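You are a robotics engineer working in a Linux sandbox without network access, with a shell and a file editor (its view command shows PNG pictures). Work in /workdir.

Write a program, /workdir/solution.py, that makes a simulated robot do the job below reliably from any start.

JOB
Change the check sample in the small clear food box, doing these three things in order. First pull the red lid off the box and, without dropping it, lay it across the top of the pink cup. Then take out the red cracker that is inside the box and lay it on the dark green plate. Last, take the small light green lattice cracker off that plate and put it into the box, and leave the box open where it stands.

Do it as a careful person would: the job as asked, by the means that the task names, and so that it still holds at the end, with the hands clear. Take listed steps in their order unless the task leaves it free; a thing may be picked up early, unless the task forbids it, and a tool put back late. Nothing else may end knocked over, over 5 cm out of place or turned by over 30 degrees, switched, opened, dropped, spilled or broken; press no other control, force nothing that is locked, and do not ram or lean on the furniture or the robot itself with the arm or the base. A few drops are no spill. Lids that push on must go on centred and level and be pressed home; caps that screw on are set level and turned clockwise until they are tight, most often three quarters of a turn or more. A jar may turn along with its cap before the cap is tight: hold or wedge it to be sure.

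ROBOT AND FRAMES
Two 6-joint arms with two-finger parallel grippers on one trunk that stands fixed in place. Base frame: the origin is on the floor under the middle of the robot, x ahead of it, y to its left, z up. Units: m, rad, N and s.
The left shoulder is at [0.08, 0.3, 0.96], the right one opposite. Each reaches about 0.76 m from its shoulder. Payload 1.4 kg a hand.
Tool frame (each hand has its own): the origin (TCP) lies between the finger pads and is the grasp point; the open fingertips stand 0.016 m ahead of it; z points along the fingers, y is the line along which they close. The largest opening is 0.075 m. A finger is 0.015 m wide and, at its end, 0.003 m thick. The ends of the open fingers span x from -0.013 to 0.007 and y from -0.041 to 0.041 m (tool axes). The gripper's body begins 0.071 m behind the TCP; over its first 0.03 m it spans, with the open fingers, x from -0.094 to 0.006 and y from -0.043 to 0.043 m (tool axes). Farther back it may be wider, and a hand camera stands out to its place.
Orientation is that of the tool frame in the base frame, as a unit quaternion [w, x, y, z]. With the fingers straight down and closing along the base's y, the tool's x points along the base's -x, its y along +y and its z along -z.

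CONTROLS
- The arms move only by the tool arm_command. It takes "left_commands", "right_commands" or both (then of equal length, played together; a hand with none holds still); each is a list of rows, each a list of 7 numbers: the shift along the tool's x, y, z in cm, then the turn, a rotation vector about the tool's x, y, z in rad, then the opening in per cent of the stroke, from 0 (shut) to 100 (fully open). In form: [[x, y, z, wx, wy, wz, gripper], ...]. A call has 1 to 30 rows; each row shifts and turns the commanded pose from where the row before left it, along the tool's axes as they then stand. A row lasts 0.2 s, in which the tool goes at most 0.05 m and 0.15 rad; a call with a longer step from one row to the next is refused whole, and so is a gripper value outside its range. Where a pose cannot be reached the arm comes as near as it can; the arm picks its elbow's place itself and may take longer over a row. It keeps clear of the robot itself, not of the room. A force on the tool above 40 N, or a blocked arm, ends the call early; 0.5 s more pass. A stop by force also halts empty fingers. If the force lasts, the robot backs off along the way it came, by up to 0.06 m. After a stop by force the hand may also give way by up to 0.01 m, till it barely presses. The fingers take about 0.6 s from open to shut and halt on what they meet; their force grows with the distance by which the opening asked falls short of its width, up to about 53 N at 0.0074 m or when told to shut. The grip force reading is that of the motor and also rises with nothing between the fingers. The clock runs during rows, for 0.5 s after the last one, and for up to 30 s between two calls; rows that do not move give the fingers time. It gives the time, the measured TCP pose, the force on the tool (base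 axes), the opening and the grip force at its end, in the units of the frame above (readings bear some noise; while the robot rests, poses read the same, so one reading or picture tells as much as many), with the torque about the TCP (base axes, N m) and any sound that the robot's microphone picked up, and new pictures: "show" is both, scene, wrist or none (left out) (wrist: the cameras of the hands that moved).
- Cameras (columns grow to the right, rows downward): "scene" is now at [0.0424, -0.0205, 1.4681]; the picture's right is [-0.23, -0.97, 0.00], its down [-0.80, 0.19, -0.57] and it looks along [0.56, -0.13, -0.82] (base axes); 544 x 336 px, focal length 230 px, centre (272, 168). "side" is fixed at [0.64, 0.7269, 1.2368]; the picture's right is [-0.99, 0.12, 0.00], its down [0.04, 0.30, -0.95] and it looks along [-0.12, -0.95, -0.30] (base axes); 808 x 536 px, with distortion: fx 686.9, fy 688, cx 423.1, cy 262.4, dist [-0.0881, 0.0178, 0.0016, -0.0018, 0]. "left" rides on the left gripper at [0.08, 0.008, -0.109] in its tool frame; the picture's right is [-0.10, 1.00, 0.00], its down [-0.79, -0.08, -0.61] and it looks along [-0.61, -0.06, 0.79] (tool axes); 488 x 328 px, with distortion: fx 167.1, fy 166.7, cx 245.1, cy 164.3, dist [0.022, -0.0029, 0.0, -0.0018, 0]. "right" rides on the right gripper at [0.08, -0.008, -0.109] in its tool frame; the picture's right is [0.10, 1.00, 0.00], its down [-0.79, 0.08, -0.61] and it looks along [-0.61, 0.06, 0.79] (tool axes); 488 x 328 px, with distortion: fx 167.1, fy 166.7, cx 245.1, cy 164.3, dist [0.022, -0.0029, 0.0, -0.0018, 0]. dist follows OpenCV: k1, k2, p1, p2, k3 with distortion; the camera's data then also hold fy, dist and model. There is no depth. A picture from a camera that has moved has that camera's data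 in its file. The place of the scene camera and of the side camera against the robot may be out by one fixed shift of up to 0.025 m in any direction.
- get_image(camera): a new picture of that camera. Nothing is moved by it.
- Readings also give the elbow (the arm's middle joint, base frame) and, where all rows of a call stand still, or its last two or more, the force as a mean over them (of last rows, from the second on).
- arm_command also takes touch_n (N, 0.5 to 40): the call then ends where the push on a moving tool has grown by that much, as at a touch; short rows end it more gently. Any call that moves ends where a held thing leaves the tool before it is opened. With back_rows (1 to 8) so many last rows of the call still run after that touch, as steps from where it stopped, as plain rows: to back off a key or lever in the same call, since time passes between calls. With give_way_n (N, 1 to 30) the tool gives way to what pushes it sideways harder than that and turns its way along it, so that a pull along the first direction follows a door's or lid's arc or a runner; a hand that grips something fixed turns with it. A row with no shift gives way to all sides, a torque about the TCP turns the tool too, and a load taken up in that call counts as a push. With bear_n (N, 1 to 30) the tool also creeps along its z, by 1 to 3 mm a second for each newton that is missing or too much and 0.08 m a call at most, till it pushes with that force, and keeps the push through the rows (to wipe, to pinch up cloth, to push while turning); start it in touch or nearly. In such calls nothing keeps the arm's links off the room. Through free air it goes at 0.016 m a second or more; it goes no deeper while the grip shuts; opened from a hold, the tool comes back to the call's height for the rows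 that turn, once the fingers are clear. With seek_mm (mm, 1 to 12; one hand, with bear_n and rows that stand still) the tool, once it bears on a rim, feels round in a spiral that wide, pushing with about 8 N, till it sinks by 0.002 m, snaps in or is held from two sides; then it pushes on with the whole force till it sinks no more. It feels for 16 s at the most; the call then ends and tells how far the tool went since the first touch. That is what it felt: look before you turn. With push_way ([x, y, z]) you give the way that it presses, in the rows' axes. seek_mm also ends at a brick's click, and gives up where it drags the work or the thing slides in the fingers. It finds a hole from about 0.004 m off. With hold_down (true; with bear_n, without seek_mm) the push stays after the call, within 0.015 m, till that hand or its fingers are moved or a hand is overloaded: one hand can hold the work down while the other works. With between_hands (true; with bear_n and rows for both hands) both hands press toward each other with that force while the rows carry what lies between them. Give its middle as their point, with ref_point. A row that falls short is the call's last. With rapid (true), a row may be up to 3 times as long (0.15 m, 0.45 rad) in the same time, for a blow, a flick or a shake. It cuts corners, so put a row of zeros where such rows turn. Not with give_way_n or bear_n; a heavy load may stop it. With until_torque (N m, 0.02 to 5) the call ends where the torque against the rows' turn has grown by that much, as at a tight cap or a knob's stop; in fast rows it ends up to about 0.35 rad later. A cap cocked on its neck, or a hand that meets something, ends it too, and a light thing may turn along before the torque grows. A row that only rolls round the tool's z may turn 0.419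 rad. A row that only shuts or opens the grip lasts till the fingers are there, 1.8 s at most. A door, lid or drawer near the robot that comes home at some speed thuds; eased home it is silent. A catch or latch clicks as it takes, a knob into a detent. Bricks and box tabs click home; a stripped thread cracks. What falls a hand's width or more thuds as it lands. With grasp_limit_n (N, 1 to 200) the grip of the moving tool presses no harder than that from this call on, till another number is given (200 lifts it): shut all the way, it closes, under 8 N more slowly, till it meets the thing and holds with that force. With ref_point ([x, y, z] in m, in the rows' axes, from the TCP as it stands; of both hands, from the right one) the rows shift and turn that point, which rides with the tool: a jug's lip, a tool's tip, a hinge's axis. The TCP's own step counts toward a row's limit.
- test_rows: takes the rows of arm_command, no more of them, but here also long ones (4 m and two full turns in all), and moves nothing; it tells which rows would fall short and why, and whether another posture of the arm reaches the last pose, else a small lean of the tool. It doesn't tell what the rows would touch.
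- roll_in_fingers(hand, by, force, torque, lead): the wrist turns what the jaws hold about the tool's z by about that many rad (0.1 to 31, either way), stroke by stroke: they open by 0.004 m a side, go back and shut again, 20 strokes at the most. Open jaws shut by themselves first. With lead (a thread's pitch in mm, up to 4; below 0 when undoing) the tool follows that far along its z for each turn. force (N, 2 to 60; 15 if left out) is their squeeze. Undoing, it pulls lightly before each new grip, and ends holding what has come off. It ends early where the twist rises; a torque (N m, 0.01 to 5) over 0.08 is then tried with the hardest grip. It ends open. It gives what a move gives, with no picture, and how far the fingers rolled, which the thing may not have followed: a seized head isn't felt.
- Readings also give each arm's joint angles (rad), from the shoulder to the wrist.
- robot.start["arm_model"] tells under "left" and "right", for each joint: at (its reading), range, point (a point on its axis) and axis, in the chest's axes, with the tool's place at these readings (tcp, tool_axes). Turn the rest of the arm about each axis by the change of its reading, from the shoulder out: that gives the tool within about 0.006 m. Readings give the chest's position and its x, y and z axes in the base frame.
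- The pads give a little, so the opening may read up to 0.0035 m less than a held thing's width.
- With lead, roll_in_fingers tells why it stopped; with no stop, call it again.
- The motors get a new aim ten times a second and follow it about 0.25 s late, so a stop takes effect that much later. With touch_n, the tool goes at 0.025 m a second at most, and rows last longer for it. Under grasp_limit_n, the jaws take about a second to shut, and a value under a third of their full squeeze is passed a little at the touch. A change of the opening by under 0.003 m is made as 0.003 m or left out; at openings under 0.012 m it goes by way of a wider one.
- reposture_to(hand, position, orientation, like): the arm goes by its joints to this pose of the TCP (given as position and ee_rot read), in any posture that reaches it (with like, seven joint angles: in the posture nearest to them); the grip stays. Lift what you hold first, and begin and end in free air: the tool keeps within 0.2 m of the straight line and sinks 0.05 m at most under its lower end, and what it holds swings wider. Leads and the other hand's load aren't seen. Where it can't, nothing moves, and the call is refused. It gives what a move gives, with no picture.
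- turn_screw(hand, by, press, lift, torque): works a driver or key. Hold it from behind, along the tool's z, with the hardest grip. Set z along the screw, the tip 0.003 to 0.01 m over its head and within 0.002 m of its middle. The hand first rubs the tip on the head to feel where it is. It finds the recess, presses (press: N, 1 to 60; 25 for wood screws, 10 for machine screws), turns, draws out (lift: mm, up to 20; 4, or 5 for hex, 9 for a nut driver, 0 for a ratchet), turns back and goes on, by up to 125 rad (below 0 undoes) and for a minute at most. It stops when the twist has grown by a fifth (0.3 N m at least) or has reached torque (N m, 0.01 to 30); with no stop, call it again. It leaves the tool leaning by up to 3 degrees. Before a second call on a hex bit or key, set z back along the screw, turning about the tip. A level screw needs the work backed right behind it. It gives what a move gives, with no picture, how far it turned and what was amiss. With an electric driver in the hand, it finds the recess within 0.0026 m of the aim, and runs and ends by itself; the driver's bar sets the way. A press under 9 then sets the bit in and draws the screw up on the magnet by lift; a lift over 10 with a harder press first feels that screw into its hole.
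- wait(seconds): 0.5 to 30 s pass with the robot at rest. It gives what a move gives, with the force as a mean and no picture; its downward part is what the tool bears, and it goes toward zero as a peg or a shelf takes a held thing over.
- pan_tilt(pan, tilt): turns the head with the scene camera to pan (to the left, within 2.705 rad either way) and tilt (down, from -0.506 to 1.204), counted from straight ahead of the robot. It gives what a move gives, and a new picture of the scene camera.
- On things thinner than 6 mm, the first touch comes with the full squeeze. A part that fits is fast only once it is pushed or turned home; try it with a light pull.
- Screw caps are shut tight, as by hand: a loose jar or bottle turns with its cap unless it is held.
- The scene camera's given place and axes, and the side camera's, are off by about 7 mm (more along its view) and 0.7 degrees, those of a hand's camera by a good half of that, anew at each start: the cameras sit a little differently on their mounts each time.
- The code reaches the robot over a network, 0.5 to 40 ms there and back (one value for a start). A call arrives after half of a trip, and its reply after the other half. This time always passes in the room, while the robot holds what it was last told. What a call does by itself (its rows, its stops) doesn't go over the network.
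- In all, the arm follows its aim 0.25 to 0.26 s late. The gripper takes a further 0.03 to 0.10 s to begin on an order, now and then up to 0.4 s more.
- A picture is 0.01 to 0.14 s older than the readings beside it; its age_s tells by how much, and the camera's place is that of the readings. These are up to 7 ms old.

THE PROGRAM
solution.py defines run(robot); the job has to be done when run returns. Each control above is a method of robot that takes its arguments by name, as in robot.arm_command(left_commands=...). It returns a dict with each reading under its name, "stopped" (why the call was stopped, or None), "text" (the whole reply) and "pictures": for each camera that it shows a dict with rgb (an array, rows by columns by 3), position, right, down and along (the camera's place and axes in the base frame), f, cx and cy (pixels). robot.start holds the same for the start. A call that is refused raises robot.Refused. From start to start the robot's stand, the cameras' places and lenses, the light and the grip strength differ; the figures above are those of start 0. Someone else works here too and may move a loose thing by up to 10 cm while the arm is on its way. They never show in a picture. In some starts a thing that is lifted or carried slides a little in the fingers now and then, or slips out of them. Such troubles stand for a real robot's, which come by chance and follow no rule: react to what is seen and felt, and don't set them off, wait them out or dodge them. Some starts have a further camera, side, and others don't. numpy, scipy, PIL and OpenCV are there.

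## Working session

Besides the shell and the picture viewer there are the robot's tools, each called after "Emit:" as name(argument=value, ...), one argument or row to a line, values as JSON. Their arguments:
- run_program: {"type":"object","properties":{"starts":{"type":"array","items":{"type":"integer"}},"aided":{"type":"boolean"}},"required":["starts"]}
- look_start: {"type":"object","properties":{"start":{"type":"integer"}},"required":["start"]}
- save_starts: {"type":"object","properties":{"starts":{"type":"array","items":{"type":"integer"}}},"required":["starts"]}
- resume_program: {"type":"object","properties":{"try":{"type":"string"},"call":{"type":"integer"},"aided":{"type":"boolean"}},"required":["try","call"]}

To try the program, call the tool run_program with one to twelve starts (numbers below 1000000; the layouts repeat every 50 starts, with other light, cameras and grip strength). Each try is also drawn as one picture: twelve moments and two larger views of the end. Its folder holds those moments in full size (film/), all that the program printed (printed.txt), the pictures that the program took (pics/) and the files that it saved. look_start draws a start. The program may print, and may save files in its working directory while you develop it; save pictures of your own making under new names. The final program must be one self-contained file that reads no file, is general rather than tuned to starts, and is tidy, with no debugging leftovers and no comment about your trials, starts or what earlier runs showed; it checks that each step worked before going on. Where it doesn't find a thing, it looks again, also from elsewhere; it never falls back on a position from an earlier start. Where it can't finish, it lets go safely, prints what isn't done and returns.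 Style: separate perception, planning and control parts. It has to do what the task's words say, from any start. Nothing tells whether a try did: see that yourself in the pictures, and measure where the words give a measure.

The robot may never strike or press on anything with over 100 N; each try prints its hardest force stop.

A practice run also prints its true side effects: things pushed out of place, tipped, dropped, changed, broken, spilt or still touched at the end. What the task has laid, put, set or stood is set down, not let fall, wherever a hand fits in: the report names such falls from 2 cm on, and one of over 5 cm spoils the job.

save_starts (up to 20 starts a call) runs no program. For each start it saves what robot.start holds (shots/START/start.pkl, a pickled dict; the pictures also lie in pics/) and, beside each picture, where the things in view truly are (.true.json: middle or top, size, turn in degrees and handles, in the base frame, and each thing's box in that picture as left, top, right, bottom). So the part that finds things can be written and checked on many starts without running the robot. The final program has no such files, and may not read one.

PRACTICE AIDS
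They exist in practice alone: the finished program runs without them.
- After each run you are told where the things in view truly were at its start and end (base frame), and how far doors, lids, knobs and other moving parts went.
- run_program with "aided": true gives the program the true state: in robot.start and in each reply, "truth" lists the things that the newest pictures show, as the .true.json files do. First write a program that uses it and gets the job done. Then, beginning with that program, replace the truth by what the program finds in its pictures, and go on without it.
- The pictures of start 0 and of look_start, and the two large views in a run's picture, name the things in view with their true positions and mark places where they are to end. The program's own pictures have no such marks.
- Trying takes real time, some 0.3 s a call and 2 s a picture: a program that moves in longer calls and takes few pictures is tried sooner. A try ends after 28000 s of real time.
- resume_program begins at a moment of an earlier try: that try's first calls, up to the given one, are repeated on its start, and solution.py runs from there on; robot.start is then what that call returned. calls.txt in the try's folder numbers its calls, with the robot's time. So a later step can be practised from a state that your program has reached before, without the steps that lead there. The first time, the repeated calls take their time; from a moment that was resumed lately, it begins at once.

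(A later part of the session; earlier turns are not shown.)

Emit:
run_program(
  starts=[13,14,15,16,17,18],
  aided=true,
)

```text
start 13: the program ran to its end; ended at 212 s after 190 calls; force stops 0; side effects: none; picture: runs/066_start13/film.png
truly, at the start (base frame, m): food box middle [0.45, 0.13, 0.83], turned 0.0 degrees; side plate middle [0.46, -0.08, 0.81], turned -90.0 degrees; cracker middle [0.46, -0.08, 0.814], turned -90.0 degrees; lid middle [0.45, 0.13, 0.859], turned 0.0 degrees; marker pen middle [0.58, -0.251, 0.808], turned -90.0 degrees; marker cap middle [0.632, -0.251, 0.809], turned -90.0 degrees; top left chest drawer middle [0.504, 0.294, 0.644], slid to 0.0 (shut 0.0, open 0.343); dial middle [0.66, -0.2, 0.848], turned to 0.0 degrees (shut 0.0, open 355.0); kitchen timer middle [0.66, -0.2, 0.817], turned -90.0 degrees; plastic cup middle [0.61, 0.05, 0.85], turned -90.0 degrees; top right chest drawer middle [0.504, -0.094, 0.644], slid to 0.0 (shut 0.0, open 0.343); tumbler middle [0.73, 0.43, 0.846], turned -90.0 degrees
truly, at the end (base frame, m): food box middle [0.462, 0.135, 0.83], turned -4.0 degrees; cracker middle [0.428, -0.059, 0.814], turned -76.0 degrees; side plate middle [0.46, -0.08, 0.81], turned -90.0 degrees; cracker middle [0.465, 0.137, 0.812], turned -109.0 degrees; marker pen middle [0.58, -0.251, 0.808], turned -90.0 degrees; marker cap middle [0.632, -0.251, 0.809], turned -90.0 degrees; dial middle [0.66, -0.2, 0.848], turned to 0.0 degrees (shut 0.0, open 355.0); lid middle [0.61, 0.05, 0.898], turned -5.0 degrees; kitchen timer middle [0.66, -0.2, 0.817], turned -90.0 degrees; plastic cup middle [0.61, 0.05, 0.85], turned -90.0 degrees; top left chest drawer middle [0.504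, 0.294, 0.644], slid to 0.0 (shut 0.0, open 0.343); tumbler middle [0.73, 0.43, 0.846], turned -90.0 degrees
truly, parts that move: top left chest drawer slides from 0 (shut) to 343 (open) mm: 0 at the start, 0 to 0 on the way, 0 at the end; dial turns from 0 (shut) to 355 (open) degrees: 0 at the start, 0 to 0 on the way, 0 at the end; top right chest drawer slides from 0 (shut) to 343 (open) mm: 0 at the start, 0 to 0 on the way, 0 at the end; middle left chest drawer slides from 0 (shut) to 343 (open) mm: 0 at the start, 0 to 0 on the way, 0 at the end; middle right chest drawer slides from 0 (shut) to 343 (open) mm: 0 at the start, 0 to 0 on the way, 0 at the end
Trying again: the box has been moved.
Trying again: the cup has been moved.
The lid lies on the cup, the red cracker on the plate, the green one in the open box.

start 14: the program ran to its end; ended at 296 s after 250 calls; force stops 0; side effects: none; picture: runs/066_start14/film.png
truly, at the start (base frame, m): food box middle [0.5, 0.08, 0.83], turned 0.0 degrees; cracker middle [0.5, 0.08, 0.812], turned -90.0 degrees; side plate middle [0.51, -0.13, 0.81], turned -90.0 degrees; cracker middle [0.51, -0.13, 0.814], turned -90.0 degrees; marker pen middle [0.63, -0.301, 0.808], turned -90.0 degrees; lid middle [0.5, 0.08, 0.859], turned 0.0 degrees; top left chest drawer middle [0.554, 0.244, 0.644], slid to 0.0 (shut 0.0, open 0.343); marker cap middle [0.682, -0.301, 0.809], turned -90.0 degrees; dial middle [0.71, -0.25, 0.848], turned to 0.0 degrees (shut 0.0, open 355.0); kitchen timer middle [0.71, -0.25, 0.817], turned -90.0 degrees; top right chest drawer middle [0.554, -0.144, 0.644], slid to 0.0 (shut 0.0, open 0.343); tumbler middle [0.78, 0.38, 0.846], turned -90.0 degrees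; plastic cup middle [0.66, 0.0, 0.85], turned -90.0 degrees; dish cloth middle [0.582, 0.688, 0.801], its own corners [[0.478, 0.797, 0.801], [0.472, 0.59, 0.801], [0.681, 0.583, 0.801], [0.686, 0.79, 0.802]], 100% lying open
truly, at the end (base frame, m): food box middle [0.496, 0.029, 0.83], turned -32.0 degrees; cracker middle [0.466, -0.106, 0.814], turned -73.0 degrees; side plate middle [0.51, -0.13, 0.81], turned -90.0 degrees; cracker middle [0.523, -0.013, 0.812], turned -151.0 degrees; marker pen middle [0.63, -0.301, 0.808], turned -90.0 degrees; marker cap middle [0.682, -0.301, 0.809], turned -90.0 degrees; dial middle [0.71, -0.25, 0.848], turned to 0.0 degrees (shut 0.0, open 355.0); kitchen timer middle [0.71, -0.25, 0.817], turned -90.0 degrees; top left chest drawer middle [0.554, 0.244, 0.644], slid to 0.0 (shut 0.0, open 0.343)
truly, parts that move: top left chest drawer slides from 0 (shut) to 343 (open) mm: 0 at the start, 0 to 0 on the way, 0 at the end; dial turns from 0 (shut) to 355 (open) degrees: 0 at the start, 0 to 0 on the way, 0 at the end; top right chest drawer slides from 0 (shut) to 343 (open) mm: 0 at the start, 0 to 0 on the way, 0 at the end; middle left chest drawer slides from 0 (shut) to 343 (open) mm: 0 at the start, 0 to 0 on the way, 0 at the end; middle right chest drawer slides from 0 (shut) to 343 (open) mm: 0 at the start, 0 to 0 on the way, 0 at the end
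Trying again: the box has been moved.
Trying again: the cup has been moved.
The lid lies on the cup, the red cracker on the plate, the green one in the open box.

start 15: the program ran to its end; ended at 137 s after 139 calls; force stops 0; side effects: none; picture: runs/066_start15/film.png
truly, at the start (base frame, m): food box middle [0.4, 0.08, 0.83], turned 0.0 degrees; cracker middle [0.4, 0.08, 0.812], turned -90.0 degrees; side plate middle [0.41, -0.13, 0.81], turned -90.0 degrees; cracker middle [0.41, -0.13, 0.814], turned -90.0 degrees; marker pen middle [0.53, -0.301, 0.808], turned -90.0 degrees; marker cap middle [0.582, -0.301, 0.809], turned -90.0 degrees; lid middle [0.4, 0.08, 0.859], turned 0.0 degrees; dial middle [0.61, -0.25, 0.848], turned to 0.0 degrees (shut 0.0, open 355.0); kitchen timer middle [0.61, -0.25, 0.817], turned -90.0 degrees; top left chest drawer middle [0.454, 0.244, 0.644], slid to 0.0 (shut 0.0, open 0.343); top right chest drawer middle [0.454, -0.144, 0.644], slid to 0.0 (shut 0.0, open 0.343); tumbler middle [0.68, 0.38, 0.846], turned -90.0 degrees; plastic cup middle [0.56, 0.0, 0.85], turned -90.0 degrees; dish cloth middle [0.482, 0.688, 0.801], its own corners [[0.378, 0.797, 0.801], [0.372, 0.59, 0.801], [0.581, 0.583, 0.801], [0.586, 0.79, 0.802]], 100% lying open
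truly, at the end (base frame, m): food box middle [0.398, 0.075, 0.83], turned -5.0 degrees; cracker middle [0.399, 0.074, 0.812], turned -95.0 degrees; side plate middle [0.41, -0.13, 0.81], turned -90.0 degrees; cracker middle [0.41, -0.13, 0.814], turned -90.0 degrees; lid middle [0.568, 0.144, 0.818], turned -2.0 degrees; plastic cup middle [0.556, 0.002, 0.85], turned -89.0 degrees; top left chest drawer middle [0.454, 0.244, 0.644], slid to 0.0 (shut 0.0, open 0.343); tumbler middle [0.68, 0.38, 0.846], turned -90.0 degrees; top right chest drawer middle [0.454, -0.144, 0.644], slid to 0.0 (shut 0.0, open 0.343); marker pen middle [0.53, -0.301, 0.808], turned -90.0 degrees; dial middle [0.61, -0.25, 0.848], turned to 0.0 degrees (shut 0.0, open 355.0)
truly, parts that move: dial turns from 0 (shut) to 355 (open) degrees: 0 at the start, 0 to 0 on the way, 0 at the end; top left chest drawer slides from 0 (shut) to 343 (open) mm: 0 at the start, 0 to 0 on the way, 0 at the end; top right chest drawer slides from 0 (shut) to 343 (open) mm: 0 at the start, 0 to 0 on the way, 0 at the end; middle left chest drawer slides from 0 (shut) to 343 (open) mm: 0 at the start, 0 to 0 on the way, 0 at the end
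Trying again: the box has been moved.
Trying again: the cup has been moved.
Giving up: the lid does not lie on the cup. Not done: laying the lid on the cup, laying the red cracker on the plate, putting the green cracker into the box, checking the result.

start 16: the program ran to its end; ended at 107 s after 110 calls; force stops 0; side effects: none; picture: runs/066_start16/film.png
truly, at the start (base frame, m): food box middle [0.45, 0.03, 0.83], turned 0.0 degrees; cracker middle [0.45, 0.03, 0.812], turned -90.0 degrees; side plate middle [0.46, -0.18, 0.81], turned -90.0 degrees; cracker middle [0.46, -0.18, 0.814], turned -90.0 degrees; marker pen middle [0.58, -0.351, 0.808], turned -90.0 degrees; marker cap middle [0.632, -0.351, 0.809], turned -90.0 degrees; dial middle [0.66, -0.3, 0.848], turned to 0.0 degrees (shut 0.0, open 355.0); kitchen timer middle [0.66, -0.3, 0.817], turned -90.0 degrees; lid middle [0.45, 0.03, 0.859], turned 0.0 degrees; top right chest drawer middle [0.504, -0.194, 0.644], slid to 0.0 (shut 0.0, open 0.343); top left chest drawer middle [0.504, 0.194, 0.644], slid to 0.0 (shut 0.0, open 0.343); plastic cup middle [0.61, -0.05, 0.85], turned -90.0 degrees; tumbler middle [0.73, 0.33, 0.846], turned -90.0 degrees; dish cloth middle [0.532, 0.638, 0.801], its own corners [[0.428, 0.747, 0.801], [0.422, 0.54, 0.801], [0.631, 0.533, 0.801], [0.636, 0.74, 0.802]], 100% lying open
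truly, at the end (base frame, m): food box middle [0.451, 0.03, 0.83], turned -13.0 degrees; cracker middle [0.446, 0.013, 0.812], turned -102.0 degrees; side plate middle [0.46, -0.18, 0.81], turned -90.0 degrees; cracker middle [0.46, -0.18, 0.814], turned -90.0 degrees; lid middle [0.48, 0.143, 0.808], turned 9.0 degrees; plastic cup middle [0.61, -0.05, 0.85], turned -90.0 degrees; top left chest drawer middle [0.504, 0.194, 0.644], slid to 0.0 (shut 0.0, open 0.343); tumbler middle [0.73, 0.33, 0.846], turned -90.0 degrees; top right chest drawer middle [0.504, -0.194, 0.644], slid to 0.0 (shut 0.0, open 0.343)
truly, parts that move: dial turns from 0 (shut) to 355 (open) degrees: 0 at the start, 0 to 0 on the way, 0 at the end; top right chest drawer slides from 0 (shut) to 343 (open) mm: 0 at the start, 0 to 0 on the way, 0 at the end; top left chest drawer slides from 0 (shut) to 343 (open) mm: 0 at the start, 0 to 0 on the way, 0 at the end; middle left chest drawer slides from 0 (shut) to 343 (open) mm: 0 at the start, 0 to 0 on the way, 0 at the end
Trying again: the box has been moved.
Trying again: the cup has been moved.
Trying again: the left hand has lost what it held.
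Trying again: the lid has slipped from the left hand.
Giving up: the lid has slipped from the left hand. Not done: laying the lid on the cup, laying the red cracker on the plate, putting the green cracker into the box, checking the result.

start 17: the program ran to its end; ended at 263 s after 230 calls; force stops 0; side effects: none; picture: runs/066_start17/film.png
truly, at the start (base frame, m): food box middle [0.45, 0.08, 0.83], turned 0.0 degrees; cracker middle [0.45, 0.08, 0.812], turned -90.0 degrees; side plate middle [0.46, -0.13, 0.81], turned -90.0 degrees; cracker middle [0.46, -0.13, 0.814], turned -90.0 degrees; marker pen middle [0.58, -0.301, 0.808], turned -90.0 degrees; lid middle [0.45, 0.08, 0.859], turned 0.0 degrees; marker cap middle [0.632, -0.301, 0.809], turned -90.0 degrees; dial middle [0.66, -0.25, 0.848], turned to 0.0 degrees (shut 0.0, open 355.0); top left chest drawer middle [0.504, 0.244, 0.644], slid to 0.0 (shut 0.0, open 0.343); kitchen timer middle [0.66, -0.25, 0.817], turned -90.0 degrees; top right chest drawer middle [0.504, -0.144, 0.644], slid to 0.0 (shut 0.0, open 0.343); tumbler middle [0.73, 0.38, 0.846], turned -90.0 degrees; plastic cup middle [0.61, 0.0, 0.85], turned -90.0 degrees; dish cloth middle [0.532, 0.688, 0.801], its own corners [[0.428, 0.797, 0.801], [0.422, 0.59, 0.801], [0.631, 0.583, 0.801], [0.636, 0.79, 0.802]], 100% lying open
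truly, at the end (base frame, m): food box middle [0.452, 0.088, 0.83], turned -7.0 degrees; cracker middle [0.436, -0.092, 0.814], turned -105.0 degrees; side plate middle [0.46, -0.13, 0.81], turned -90.0 degrees; cracker middle [0.455, 0.09, 0.812], turned -79.0 degrees; marker pen middle [0.58, -0.301, 0.808], turned -90.0 degrees; marker cap middle [0.632, -0.301, 0.809], turned -90.0 degrees; dial middle [0.66, -0.25, 0.848], turned to 0.0 degrees (shut 0.0, open 355.0); kitchen timer middle [0.66, -0.25, 0.817], turned -90.0 degrees; top left chest drawer middle [0.504, 0.244, 0.644], slid to 0.0 (shut 0.0, open 0.343); lid middle [0.611, 0.013, 0.898], turned 4.0 degrees; tumbler middle [0.73, 0.38, 0.846], turned -90.0 degrees; plastic cup middle [0.608, 0.003, 0.85], turned -94.0 degrees; top right chest drawer middle [0.504, -0.144, 0.644], slid to 0.0 (shut 0.0, open 0.343)
truly, parts that move: dial turns from 0 (shut) to 355 (open) degrees: 0 at the start, 0 to 0 on the way, 0 at the end; top left chest drawer slides from 0 (shut) to 343 (open) mm: 0 at the start, 0 to 0 on the way, 0 at the end; top right chest drawer slides from 0 (shut) to 343 (open) mm: 0 at the start, 0 to 0 on the way, 0 at the end; middle left chest drawer slides from 0 (shut) to 343 (open) mm: 0 at the start, 0 to 0 on the way, 0 at the end; middle right chest drawer slides from 0 (shut) to 343 (open) mm: 0 at the start, 0 to 0 on the way, 0 at the end
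Trying again: the box has been moved.
Trying again: the cup has been moved.
The lid lies on the cup, the red cracker on the plate, the green one in the open box.

start 18: the program ran to its end; ended at 289 s after 237 calls; force stops 0; side effects: none; picture: runs/066_start18/film.png
truly, at the start (base frame, m): food box middle [0.5, 0.03, 0.83], turned 0.0 degrees; cracker middle [0.5, 0.03, 0.812], turned -90.0 degrees; side plate middle [0.51, -0.18, 0.81], turned -90.0 degrees; cracker middle [0.51, -0.18, 0.814], turned -90.0 degrees; marker pen middle [0.63, -0.351, 0.808], turned -90.0 degrees; lid middle [0.5, 0.03, 0.859], turned 0.0 degrees; marker cap middle [0.682, -0.351, 0.809], turned -90.0 degrees; top left chest drawer middle [0.554, 0.194, 0.644], slid to 0.0 (shut 0.0, open 0.343); top right chest drawer middle [0.554, -0.194, 0.644], slid to 0.0 (shut 0.0, open 0.343); dial middle [0.71, -0.3, 0.848], turned to 0.0 degrees (shut 0.0, open 355.0); kitchen timer middle [0.71, -0.3, 0.817], turned -90.0 degrees; plastic cup middle [0.66, -0.05, 0.85], turned -90.0 degrees; tumbler middle [0.78, 0.33, 0.846], turned -90.0 degrees; dish cloth middle [0.582, 0.638, 0.801], its own corners [[0.478, 0.747, 0.801], [0.472, 0.54, 0.801], [0.681, 0.533, 0.801], [0.686, 0.74, 0.802]], 100% lying open
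truly, at the end (base frame, m): food box middle [0.499, 0.037, 0.83], turned -14.0 degrees; cracker middle [0.497, -0.158, 0.814], turned -50.0 degrees; side plate middle [0.509, -0.18, 0.81], turned -90.0 degrees; cracker middle [0.504, 0.037, 0.812], turned -116.0 degrees; marker pen middle [0.63, -0.351, 0.808], turned -90.0 degrees; marker cap middle [0.682, -0.351, 0.809], turned -90.0 degrees; dial middle [0.71, -0.3, 0.848], turned to 0.0 degrees (shut 0.0, open 355.0); kitchen timer middle [0.71, -0.3, 0.817], turned -90.0 degrees; lid middle [0.663, -0.05, 0.898], turned -5.0 degrees; plastic cup middle [0.66, -0.05, 0.85], turned -90.0 degrees; top right chest drawer middle [0.554, -0.194, 0.644], slid to 0.0 (shut 0.0, open 0.343); top left chest drawer middle [0.554, 0.194, 0.644], slid to 0.0 (shut 0.0, open 0.343)
truly, parts that move: top left chest drawer slides from 0 (shut) to 343 (open) mm: 0 at the start, 0 to 0 on the way, 0 at the end; top right chest drawer slides from 0 (shut) to 343 (open) mm: 0 at the start, 0 to 0 on the way, 0 at the end; dial turns from 0 (shut) to 355 (open) degrees: 0 at the start, 0 to 0 on the way, 0 at the end; middle left chest drawer slides from 0 (shut) to 343 (open) mm: 0 at the start, 0 to 0 on the way, 0 at the end; middle right chest drawer slides from 0 (shut) to 343 (open) mm: 0 at the start, 0 to 0 on the way, 0 at the end
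Trying again: the box has been moved.
Trying again: the cup has been moved.
Trying again: the fingers have missed the green cracker.
The lid lies on the cup, the red cracker on the plate, the green one in the open box.
```

```bash
cd /workdir && for s in 15 16 17; do echo "#### $s"; grep -h "look\|==\|SHIFT\|PRINT\|elsew\|!" runs/066_start$s/log.txt | sed -n '/== bring_lid_to_cup/,/take_out_red/p' | cut -c1-200 | head -24; grep -h "look" runs/066_start$s/log.txt | sed -n '1p;$p' | cut -c1-200 | head -1; done
```

```text
#### 15
== bring_lid_to_cup call 95 t 94.2
   SHIFT pink cup [-21.5  87.4   0. ]
[97] look r err [4.  0.5 4.8] [1.  0.5 1. ] seen lp lid [432.8 102.7 949.8] y-4.8 t3.6 tip [-84.3 -36.5  41.1] cup [565.5  90.5] lid*[420 106 943] y-4 t3
PRINT Trying again: the cup has been moved.
[99] look r err [3.7 1.2 4.8] [0.9 0.6 1.2] seen clp lid [431.3 104.7 950.8] y-4.1 t1.3 tip [-83.9 -35.7  39.6] cup [571.1   2. ] lid*[420 106 943] y-4 t3
== bring_lid_to_cup call 106 t 105.5
[108] look r err [3.7 4.8 4.4] [ 0.  -0.3  0.5] seen clp lid [413.7 148.8 935.7] y0.1 t4.7 tip [ -37.6 -176.2   94.6] cup [572.1   1.1] lid*[407 130 925] y20 t8
[113] look r err [2.8 4.2 4.4] [-0.1 -0.1  0.4] seen clp lid [564.5  67.2 931. ] y1.3 t5.0 tip [-184.   -87.7  129.9] cup [573.8   6.3] lid*[555  67 927] y1 t6
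[115] look r err [2.3 4.2 4.3] [-0.1 -0.2  0.4] seen lp lid [599.9   1.5 933.4] y-2.0 t3.6 tip [-219.   -36.4  121.9] cup [573.8   6.3] lid*[591   1 931] y-2 t3
      elsewhere [0. 0. 0.] 0.41 near 0.41
== lay_lid call 117 t 118.7
[120] look r err [2.4 4.2 4.2] [-0.1 -0.2  0.4] seen lp lid [597.1   5.3 913.9] y-2.1 t1.5 tip [-218.3  -40.3  131.7] cup [573.8   6.3] lid*[586   5 913] y-2 t1
[125] look r err [2.5 4.2 4.2] [-0.1 -0.2  0.4] seen lp lid [597.1   8.7 907.4] y-3.0 t3.5 tip [-214.8  -49.   143.7] cup [573.8   6.3] lid*[586   8 907] y-2 t4
[127] look r err [2.5 4.1 4.1] [-0.1 -0.2  0.4] seen lp lid [590.4   8.4 905.2] y-3.6 t4.3 tip [-208.9  -52.8  140.7] cup [573.8   6.3] lid*[580   8 905] y-3 t5
[129] look r err [2.5 4.2 4.1] [-0.2 -0.3  0.4] seen lp lid [592.5   8.2 905.2] y-3.4 t3.2 tip [-211.7  -50.3  140.6] cup [573.8   6.3] lid*[581   8 905] y-3 t4
[134] look r err [2.6 4.2 4. ] [-0.2 -0.2  0.4] seen p lid [592.5   8.2 905.2] y-3.4 t3.2 tip [-211.5  -50.4  140.5] cup [573.8   6.3] lid*[568 144 818] y-2 t0
PRINT Giving up: the lid does not lie on the cup. Not done: laying the lid on the cup, laying the red cracker on the plate, putting the green cracker into the box, checking the result.
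== let_go call 134 t 135.3
== put_down call 134 t 135.3
[136] look r err [4.7 1.9 4.9] [ 0.4 -0.1  0.9] seen cp lid [593.5   5.  859.7] y-3.4 t0.0 tip [-279.    29.4  136.6] cup [572.8   4.7] lid*[568 144 818] y-2 t0
== let_go call 138 t 137.2
[4] look r err [22.5  7.6  5.8] [ 0.1 -0.3  0.6] seen clp lid [426.6  86.4 863.2] y0.2 t0.0 tip [-70.1 -13.3 138.2] cup [586.5   6. ] lid*[400  80 859] y0 t0
#### 16
== bring_lid_to_cup call 101 t 100.2
   SHIFT pink cup [87.  23.1  0. ]
[103] look r err [-2.3 -6.4  1.6] [ 0.5  0.1 -3.2] seen clp lid [500.6  70.3 946.6] y5.8 t6.6 tip [-25.6 -92.6  95.7] cup [602.7 -49.7] lid*[510  68 937] y8 t8
PRINT Trying again: the cup has been moved.
[104] look r err [-2.6 -6.6  1.5] [ 0.5 -0.  -3.2] seen clp lid [502.9  70.6 945.3] y5.9 t8.0 tip [-28.4 -90.7 101.4] cup [602.8 -49.7] lid*[510  68 937] y8 t8
   ![105] stopped in row 5 (left hand): the held thing left the tool; the commanded pose is now the measured one
PRINT Trying again: the left hand has lost what it held.
PRINT Trying again: the lid has slipped from the left hand.
PRINT Giving up: the lid has slipped from the left hand. Not done: laying the lid on the cup, laying the red cracker on the plate, putting the green cracker into the box, checking the result.
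== let_go call 105 t 104.8
== put_down call 105 t 104.8
[107] look r err [  4.2 -13.6   3.4] [ 0.6 -0.5 -3.2] seen cp lid [508.5  76.6 864.5] y5.9 t0.0 tip [-166.9  -45.5  130.6] cup [601.6 -49.7] lid*[480 143 808] y9 t180
== let_go call 109 t 106.9
[4] look r err [ -1.6 -27.    6.7] [ 0.2  0.  -2.1] seen clp lid [437.   20.9 868.5] y0.2 t0.0 tip [-94.8 -44.6 131.7] cup [606.4 -58.5] lid*[450  30 859] y0 t0
#### 17
== bring_lid_to_cup call 112 t 113.5
   SHIFT pink cup [90.  -1.7  0. ]
[114] look r err [3.5 3.4 8.1] [ 0.3 -1.8 -2.2] seen clp lid [480.8 123.  933.6] y0.3 t10.7 tip [  31.3 -131.8  112.3] cup [616.    5.4] lid*[476 115 926] y2 t11
PRINT Trying again: the cup has been moved.
[115] look r err [3.4 3.3 8.1] [ 0.3 -1.8 -2.2] seen clp lid [480.3 123.  933.7] y0.2 t10.8 tip [  31.9 -131.9  112. ] cup [616.3   5.4] lid*[475 115 926] y2 t11
== bring_lid_to_cup call 116 t 117.9
[118] look r err [6.7 3.4 7.3] [ 0.3 -1.6 -2.6] seen clp lid [452.5 127.1 932.4] y-2.8 t12.0 tip [ -26.2 -133.1  133.5] cup [616.2   4.4] lid*[446 119 925] y-1 t14
[126] look r err [6.5 3.3 7.3] [ 0.3 -1.6 -2.6] seen clp lid [601.6  94.5 932.5] y11.7 t5.9 tip [-202.5  -69.1   99.4] cup [616.4   4.6] lid*[594  89 926] y13 t7
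[128] look r err [6.6 3.3 7.2] [ 0.3 -1.6 -2.7] seen lp lid [613.7   5.3 942.9] y9.9 t0.4 tip [-194.4   11.    93.5] cup [616.4   4.6] lid*[608   1 936] y11 t1
      elsewhere [ 32. -24.   0.] 0.65 near 0.62
== lay_lid call 130 t 131.9
[138] look r err [6.6 3.3 7.2] [ 0.2 -1.5 -2.6] seen lp lid [618.5   4.1 931.6] y10.0 t1.1 tip [-197.7   13.2  109.6] cup [616.4   4.6] lid*[613   0 925] y11 t0
[147] look r err [6.6 3.4 7.2] [ 0.1 -1.5 -2.6] seen lp lid [622.8   3.1 935.2] y10.1 t2.8 tip [-200.7   14.7  111.4] cup [616.4   4.6] lid*[617  -1 930] y11 t2
[149] look r err [6.6 3.5 7.1] [ 0.1 -1.5 -2.6] seen lp lid [622.4   3.3 935. ] y10.0 t2.8 tip [-200.3   14.   111.7] cup [616.4   4.6] lid*[616  -1 929] y11 t2
[151] look r err [6.6 3.5 7.1] [ 0.1 -1.5 -2.6] seen lp lid [622.2   3.2 935. ] y9.9 t2.7 tip [-200.1   13.8  111.5] cup [616.4   4.6] lid*[616  -1 929] y11 t2
[156] look r err [7.1 3.  7.1] [ 0.2 -1.6 -2.7] seen lp lid [616.4  16.2 905.1] y2.5 t0.7 tip [-196.3  -25.9  133.1] cup [616.4   4.6] lid*[611  13 898] y4 t0
== take_out_red call 157 t 160.9
[4] look r err [12.8  2.5 21.6] [ 0.9 -1.2 -0.6] seen clp lid [459.7  90.4 877.9] y1.2 t0.0 tip [-80.9 -11.  151.9] cup [618.4  13.2] lid*[450  80 859] y0 t0
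```

```bash
cd /workdir && for s in 15 16 17; do echo "#### $s"; grep -h "look\|==\|SHIFT\|PRINT\|elsew\|!\|jaws" runs/066_start$s/log.txt | sed -n '/== pinch_lid/,/== bring_lid_to_cup/p' | sed -e 's/ look / /' -e 's/cup \[[^]]*\] //' -e 's/  */ /g' | cut -c1-160; done
```

```text
#### 15
== pinch_lid call 5 t 10.6
 SHIFT red lid [25.5 86.3 0. ]
[8] r err [5.3 2.8 2.1] [ 0.1 -0.4 1. ] seen clp lid [411.1 82.1 859.7] y0.5 t0.0 tip [-71.5 56.1 127.3] lid*[400 80 859] y0 t0
PRINT Trying again: the box has been moved.
== regroup call 8 t 16.9
== put_down call 8 t 16.9
[10] r err [7.2 1.4 2.5] [0.1 0. 1.1] seen clp lid [411. 81.5 859.7] y0.4 t0.0 tip [-93.3 -30.6 129.2] lid*[400 80 859] y0 t0
== pinch_lid call 12 t 18.9
[14] r err [6.7 1.6 2.6] [ 0.1 -0. 1.1] seen clp lid [410.5 81.6 859.7] y0.2 t0.0 tip [-93.2 -30.8 129.3] lid*[400 80 859] y0 t0
[15] l err [10.8 -0.1 -0.9] [0. 1. 2.1] seen clp lid [410.5 81.6 859.7] y0.2 t0.0 tip [-45.3 112.1 157.9] lid*[400 80 859] y0 t0
[18] r err [6.1 1.6 2.6] [0.1 0. 1.1] seen clp lid [410.1 81.6 859.7] y0.2 t0.0 tip [-93.3 -31. 129.3] lid*[400 80 859] y0 t0
[19] l err [15.8 -3.8 -4.2] [0. 0.9 2.1] seen clp lid [410.1 81.6 859.7] y0.2 t0.0 tip [-24.3 76.3 69.3] lid*[400 80 859] y0 t0
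[20] r err [6.2 1.5 2.7] [ 0.1 -0. 1.1] seen clp lid [410.3 81.6 859.7] y0.2 t0.0 tip [-93.5 -31. 129.3] lid*[400 80 859] y0 t0
[22] r err [5.6 1.5 2.7] [ 0.1 -0. 1.1] seen clp lid [409.7 81.6 859.7] y0.1 t0.0 tip [-93.3 -31.2 129.4] lid*[400 80 859] y0 t0
[23] l err [22.1 6.9 -4.5] [0. 0.9 2.1] seen clp lid [409.7 81.6 859.7] y0.1 t0.0 tip [-25.1 71.1 59.3] lid*[400 80 859] y0 t0
[24] r err [5.7 1.6 2.7] [ 0.1 -0. 1.1] seen clp lid [409.6 81.6 859.7] y0.1 t0.0 tip [-93.2 -31. 129.3] lid*[400 80 859] y0 t0
[31] r err [4.8 2.6 2.8] [ 0.2 -0.1 1. ] seen clp lid [410.3 77. 859.7] y3.1 t0.0 tip [-95.9 -20.4 129.5] lid*[401 75 859] y2 t0
[32] jaws l 0.0162
== lift_box call 33 t 34.3
[36] r err [4.8 2.6 3. ] [ 0.3 -0.1 1. ] seen clp lid [426.7 77.1 892.8] y-4.9 t4.1 tip [-110.1 -33.4 93.2] lid*[415 75 890] y-5 t4
[38] r err [3.7 2.7 3.2] [ 0.2 -0. 1. ] seen clp lid [423.5 81.9 891.8] y-5.6 t0.8 tip [-105.9 -40.7 97. ] lid*[412 80 889] y-6 t2
== clasp_box call 39 t 38.3
[41] r err [3.6 3.8 4.1] [0.6 0. 1.4] seen lp lid [423. 82. 892.4] y-6.2 t0.8 tip [-100.3 0.2 55.8] lid*[412 80 889] y-6 t1
[43] r err [3.5 4.4 4. ] [ 0.6 -0.1 1.3] seen lp lid [422.9 82.3 892.6] y-6.3 t0.8 tip [-73.4 1.6 3.8] lid*[412 80 889] y-6 t2
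[48] r err [5.3 4.6 4.2] [0.5 0. 1. ] seen lp lid [422.1 82.4 891.9] y-6.1 t0.6 tip [-55.8 1.1 5. ] lid*[412 80 889] y-6 t2
[51] r err [6.1 4.7 4.5] [0.3 0.3 0.9] seen lp lid [421.6 82.5 891.6] y-6.0 t0.5 tip [-39.4 0.3 3.7] lid*[412 80 888] y-6 t2
[52] jaws r 0.0734
[53] r err [5.8 4.8 4.5] [0.3 0.3 0.9] seen lp lid [421.3 82.6 891.5] y-6.1 t0.5 tip [-39.6 0.5 3.9] lid*[412 80 888] y-6 t2
== pull_lid call 54 t 49.4
 ![59] heard: pop
== peel_lid call 61 t 57.9
[67] r err [6.7 3.7 4. ] [0.5 0. 0.7] seen lp lid [420.4 97.8 903.7] y-6.0 t3.0 tip [-42.9 -20.5 -8.1] lid*[413 96 900] y-6 t3
== set_box_back call 68 t 65.2
[71] r err [6.2 3.1 3.8] [ 0.3 -0. 0.6] seen lp lid [413.3 92.2 896.1] y-2.4 t6.6 tip [-42.6 -14.8 -11.8] lid*[406 91 892] y-2 t6
[74] r err [5.7 3.8 4.2] [ 0.2 -0.3 0.7] seen lp lid [412.6 90.9 885.7] y-3.4 t6.9 tip [-41.1 -12.3 -8.2] lid*[405 90 884] y-3 t6
[75] jaws r 0.0749
[80] r err [6. 3.8 4.2] [ 0.3 -0.1 0.7] seen lp lid [409.4 93.3 881.4] y-3.8 t6.3 tip [-36.5 -14.6 -4. ] lid*[402 93 878] y-4 t6
[81] r err [6. 3.8 4.2] [0.2 0. 0.7] seen lp lid [409.7 93.3 881.3] y-3.9 t6.2 tip [-36.4 -14.8 -4.1] lid*[402 93 878] y-4 t6
[83] jaws r 0.0742
[84] jaws r 0.0749
 ![85] right hand out of reach, approached as far as the arm can: row 3 (row 3: the arm would meet the robot's body; short by 0.005 m and 0.0 rad)
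[86] jaws r 0.0742
[87] jaws r 0.0749
 ![88] right hand out of reach, approached as far as the arm can: row 1 (row 1: the arm would meet the robot's body; short by 0.003 m and 0.0 rad)
[89] jaws r 0.0691
[90] jaws r 0.0749
 ![91] right hand out of reach, approached as far as the arm can: row 3 (row 3: the arm would meet the robot's body; short by 0.01 m and 0.0 rad)
 ![94] right hand out of reach, approached as far as the arm can: row 2 (row 2: the arm would meet the robot's body; short by 0.018 m and 0.017 rad)
== bring_lid_to_cup call 95 t 94.2
#### 16
== pinch_lid call 5 t 10.7
 SHIFT red lid [-50.8 74.3 0. ]
[9] r err [ 0.5 -9.7 1.9] [-0.1 -0.1 -1.9] seen clp lid [437.6 38.2 864.5] y0.5 t0.0 tip [-143.4 47.9 128.6] lid*[450 30 859] y0 t0
PRINT Trying again: the box has been moved.
== regroup call 9 t 18.4
== put_down call 9 t 18.4
[11] r err [-1.5 -9.4 1.7] [ 0.3 -0. -1.6] seen clp lid [439.2 37. 864.5] y0.5 t0.0 tip [-98.3 -13.6 127.7] lid*[450 30 859] y0 t0
== pinch_lid call 13 t 20.1
[15] r err [-1.2 -9.9 1.6] [ 0.4 -0. -1.6] seen clp lid [439.3 37. 864.5] y0.4 t0.0 tip [-98.1 -14.3 127.6] lid*[450 30 859] y0 t0
[16] l err [-23.8 8.4 6.7] [0.3 0.9 1.6] seen clp lid [439.3 37. 864.5] y0.4 t0.0 tip [-83.2 122.9 166. ] lid*[450 30 859] y0 t0
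[19] r err [ -1.1 -10.1 1.6] [ 0.5 -0. -1.7] seen clp lid [439.4 36.9 864.5] y0.4 t0.0 tip [-98.1 -14.4 127.6] lid*[450 30 859] y0 t0
[20] l err [-11.7 7.4 4.5] [0.3 1. 1.6] seen clp lid [439.4 36.9 864.5] y0.4 t0.0 tip [-15.9 81.1 72.2] lid*[450 30 859] y0 t0
[21] r err [-1.1 -9.9 1.6] [ 0.4 -0.1 -1.7] seen clp lid [439.4 37.1 864.5] y0.4 t0.0 tip [-98.1 -14.3 127.6] lid*[450 30 859] y0 t0
[23] r err [-1. -9.6 1.5] [ 0.3 -0. -1.7] seen clp lid [439.4 37.1 864.5] y0.3 t0.0 tip [-98. -14.3 127.5] lid*[450 30 859] y0 t0
[24] l err [-10.1 9.8 4.4] [0.3 1. 1.6] seen clp lid [439.4 37.1 864.5] y0.3 t0.0 tip [-31.6 63.1 57.1] lid*[450 30 859] y0 t0
[25] r err [ -0.7 -10. 1.5] [ 0.4 0. -1.7] seen clp lid [439.3 37. 864.5] y0.3 t0.0 tip [-97.6 -14.5 127.5] lid*[450 30 859] y0 t0
[30] r err [ -0.5 -10.1 1.6] [ 0.4 0. -1.7] seen clp lid [439.6 36.8 864.5] y0.6 t0.0 tip [-97.8 -14. 127.6] lid*[450 30 859] y0 t0
[33] r err [-0.9 -9.7 1.7] [ 0.3 -0. -1.7] seen clp lid [439.8 36.8 864.5] y0.8 t0.0 tip [-98.5 -13.2 127.7] lid*[450 30 859] y0 t0
[35] r err [-1.2 -9.4 1.8] [ 0.4 -0. -1.7] seen clp lid [439.9 35.9 864.5] y1.5 t0.0 tip [-99. -10.7 127.8] lid*[450 29 859] y1 t0
[36] jaws l 0.016
== lift_box call 37 t 37.4
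[40] r err [-0.7 -9.3 2. ] [ 0.4 0. -1.7] seen clp lid [435.3 32.4 896.5] y-10.6 t2.7 tip [-91.8 -26.6 91.9] lid*[446 26 889] y-11 t2
[42] r err [-0.5 -9.2 2.2] [ 0.4 0.2 -1.7] seen clp lid [442.7 36.9 898.6] y-11.4 t0.6 tip [-96.1 -33.6 94.1] lid*[451 31 891] y-12 t2
== clasp_box call 43 t 41.6
[45] r err [ 1. -10.8 3.6] [-0.3 -0.4 -2.4] seen lp lid [441.9 37.7 897.6] y-11.8 t0.6 tip [-97.3 -4.9 57.2] lid*[451 31 891] y-12 t2
[49] r err [ -0.4 -11.2 3.2] [-0.2 0.6 -2.3] seen lp lid [442.3 38.1 898.1] y-11.7 t0.6 tip [-75.1 -1.9 1.1] lid*[452 31 891] y-12 t2
[56] r err [ -0.7 -10.6 3.1] [-0.1 0.3 -2.3] seen lp lid [442.1 37.9 898.1] y-11.9 t0.6 tip [-57.9 0.8 3.7] lid*[452 31 891] y-12 t2
[59] r err [-1.1 -9.8 3.1] [ 0.1 0.6 -2.5] seen lp lid [441.6 38. 897.5] y-11.4 t1.0 tip [-41.3 -0.1 4.7] lid*[453 32 890] y-11 t2
[60] jaws r 0.0729
[61] r err [ -1.2 -10. 2.9] [ 0.1 0.6 -2.5] seen lp lid [441.5 38.2 897.4] y-11.5 t1.2 tip [-41.4 -0.4 4.7] lid*[454 32 890] y-11 t2
== pull_lid call 62 t 57.8
 ![65] heard: pop
== peel_lid call 67 t 63.5
[73] r err [-1.2 -9.4 2.6] [ 0.2 0.6 -2.6] seen lp lid [448.7 50.4 908.8] y-11.6 t1.1 tip [-48.1 2.1 -3. ] lid*[453 46 901] y-11 t2
[79] r err [ 0.5 -10.6 2.6] [ 0.2 0.4 -3.3] seen lp lid [445.7 52.4 907.3] y-9.6 t2.5 tip [-43.6 -17.7 -5.9] lid*[458 46 900] y-9 t3
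== set_box_back call 80 t 79.1
[83] r err [ 0.2 -9.9 2.7] [ 0.2 0.4 -3.3] seen lp lid [439.8 50.4 904.3] y-11.4 t7.6 tip [-46.6 -13.3 -14.6] lid*[452 43 896] y-11 t7
[86] r err [ 0.1 -9.6 3.2] [ 0. 0.3 -3.1] seen lp lid [438.8 46.8 889.1] y-12.3 t6.1 tip [-42. -9. -7.5] lid*[451 40 882] y-12 t6
[87] jaws r 0.075
[90] r err [ 0.1 -9.1 3.2] [-0.1 0.4 -3.1] seen lp lid [438.7 48.7 892.1] y-11.9 t6.8 tip [-42.6 -11.2 -9.6] lid*[451 42 885] y-12 t7
[93] r err [ 0.1 -9. 3.3] [-0.2 0.3 -3.1] seen lp lid [439.4 50.1 889.1] y-11.9 t6.5 tip [-42.2 -13.3 -6.6] lid*[451 44 882] y-11 t6
[95] jaws r 0.069
[96] jaws r 0.075
== bring_lid_to_cup call 101 t 100.2
#### 17
== pinch_lid call 5 t 10.7
 SHIFT red lid [-88.5 16.4 0. ]
[8] r err [5.6 3.5 8. ] [ 0.6 -1.5 -0.6] seen clp lid [449.4 90.4 865. ] y0.7 t0.0 tip [-180.6 -11. 126.1] lid*[450 80 859] y0 t0
PRINT Trying again: the box has been moved.
== regroup call 8 t 17.9
== put_down call 8 t 17.9
[10] r err [1.5 2.4 7.2] [ 0.7 -1.3 -0.3] seen clp lid [450.9 89.2 865. ] y0.8 t0.0 tip [-101.1 -21.4 131.3] lid*[450 80 859] y0 t0
== pinch_lid call 12 t 19.9
[15] r err [1.3 3.1 7.3] [ 0.7 -1.8 -0.2] seen clp lid [451.1 89.1 865. ] y0.8 t0.0 tip [-94.8 -15.6 128.7] lid*[450 80 859] y0 t0
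[16] l err [-20.2 11.8 14.1] [ 0.3 -3.1 0. ] seen clp lid [451.1 89.1 865. ] y0.8 t0.0 tip [-77.1 124.6 171.9] lid*[450 80 859] y0 t0
[18] r err [1.5 2.9 7.4] [ 0.8 -1.7 -0.2] seen clp lid [451.5 89.1 865. ] y0.9 t0.0 tip [-94.9 -15.7 128.8] lid*[450 80 859] y0 t0
[19] l err [-16.2 14.3 17.7] [ 0.3 -3.1 0. ] seen clp lid [451.5 89.1 865. ] y0.9 t0.0 tip [-25.2 81.8 78.9] lid*[450 80 859] y0 t0
[20] r err [1.4 3. 7.4] [ 0.8 -1.7 -0.2] seen clp lid [451.4 89.1 865. ] y0.9 t0.0 tip [-95. -15.6 128.8] lid*[450 80 859] y0 t0
[22] r err [1.7 3. 7.5] [ 0.8 -1.7 -0.2] seen clp lid [451.1 89. 865. ] y1.0 t0.0 tip [-94.4 -15.4 128.9] lid*[450 80 859] y0 t0
[23] l err [-17.4 13. 18.1] [ 0.3 -3. 0. ] seen clp lid [451.1 89. 865. ] y1.0 t0.0 tip [-28.3 60.5 60.4] lid*[450 80 859] y0 t0
[24] r err [1.6 3. 7.5] [ 0.7 -1.6 -0.2] seen clp lid [451. 89.1 865. ] y0.9 t0.0 tip [-94.4 -15.5 128.9] lid*[450 80 859] y0 t0
[27] r err [1.5 3.1 7.6] [ 0.7 -1.6 -0.2] seen clp lid [451.1 89.1 865. ] y1.0 t0.0 tip [-94.6 -15.3 129. ] lid*[450 80 859] y0 t0
[31] r err [1.6 3. 7.7] [ 0.8 -1.6 -0.3] seen clp lid [451.3 89. 865. ] y1.0 t0.0 tip [-94.7 -15.2 129.1] lid*[450 80 859] y0 t0
[36] r err [1.4 3.6 7.8] [ 0.8 -1.7 -0.3] seen clp lid [451.3 87.4 865. ] y2.3 t0.0 tip [-95.2 -11. 129.2] lid*[450 78 859] y1 t0
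[37] jaws l 0.016
== lift_box call 38 t 39.9
[41] r err [1.5 3.4 7.9] [ 0.8 -1.4 -0.3] seen clp lid [449.6 86.5 895.2] y-8.3 t3.5 tip [-91.9 -26.2 94.9] lid*[448 78 889] y-9 t2
[43] r err [1.5 3.6 8.1] [ 0.7 -1.3 -0.3] seen clp lid [451.2 88.6 897. ] y-9.0 t1.6 tip [-91.6 -30. 96. ] lid*[448 80 891] y-10 t1
== clasp_box call 44 t 44.1
[46] r err [3.7 2. 8. ] [ 0.1 -1.4 -0.5] seen lp lid [450.2 89.4 896.7] y-9.6 t1.5 tip [-95.2 -3.3 55.1] lid*[448 80 890] y-10 t1
[48] r err [1.8 2.9 8. ] [ 0.3 -1.3 -0.2] seen lp lid [450.3 89.2 896.7] y-9.7 t1.5 tip [-73.5 1.1 5. ] lid*[449 80 890] y-10 t1
[56] r err [2.1 3.3 8. ] [ 0.2 -1.1 -0.2] seen lp lid [450. 89.2 896.3] y-9.7 t1.3 tip [-57.2 0.9 5. ] lid*[449 80 890] y-10 t1
[58] r err [0.6 3.3 8. ] [ 0.2 -1. -0.6] seen lp lid [449.3 89.6 896.1] y-9.0 t1.2 tip [-42.8 0.3 5.3] lid*[451 81 890] y-10 t1
[62] r err [1.5 2.9 7.8] [ 0.2 -0.8 -0.6] seen lp lid [448.8 89.7 896.3] y-9.1 t1.3 tip [-37.5 0.1 3.6] lid*[450 81 889] y-10 t2
[63] jaws r 0.0736
[64] r err [1.5 2.9 7.7] [ 0.3 -0.9 -0.6] seen lp lid [448.7 89.7 896.3] y-9.1 t1.4 tip [-37.7 0.2 3.6] lid*[450 81 889] y-10 t1
== pull_lid call 65 t 61.7
 ![69] heard: pop
== peel_lid call 71 t 69.2
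[77] r err [2.7 2.2 7.7] [ 0.3 -0.9 -0.8] seen lp lid [449.2 105.7 906.1] y-9.3 t2.5 tip [-37.9 -20.7 -7.6] lid*[451 96 899] y-10 t3
== set_box_back call 78 t 76.7
[81] r err [1.7 2.9 7.2] [ 0.3 -0.9 -0.7] seen lp lid [447.1 100.2 897.3] y-7.7 t5.5 tip [-36.6 -13.8 -14.3] lid*[448 92 890] y-8 t6
[84] r err [1.7 2.7 7.3] [ 0.3 -1.1 -0.8] seen lp lid [449.9 99.6 889.7] y-7.5 t5.7 tip [-36.6 -11.2 -10.1] lid*[451 91 884] y-8 t6
[85] jaws r 0.075
[93] r err [0.5 3.1 7.3] [ 0.3 -1.1 -0.3] seen lp lid [455.1 99.8 886.9] y-8.7 t3.9 tip [-40.4 -12.2 -8.1] lid*[449 92 881] y-9 t5
[101] r err [-0.9 2.8 7.1] [ 0.2 -1.1 -0. ] seen lp lid [474.2 92.7 886. ] y-9.3 t13.5 tip [-59.6 -22. -5. ] lid*[445 95 880] y-8 t7
[103] jaws r 0.0742
[104] jaws r 0.075
[106] jaws r 0.0689
[107] jaws r 0.075
== bring_lid_to_cup call 112 t 113.5
```

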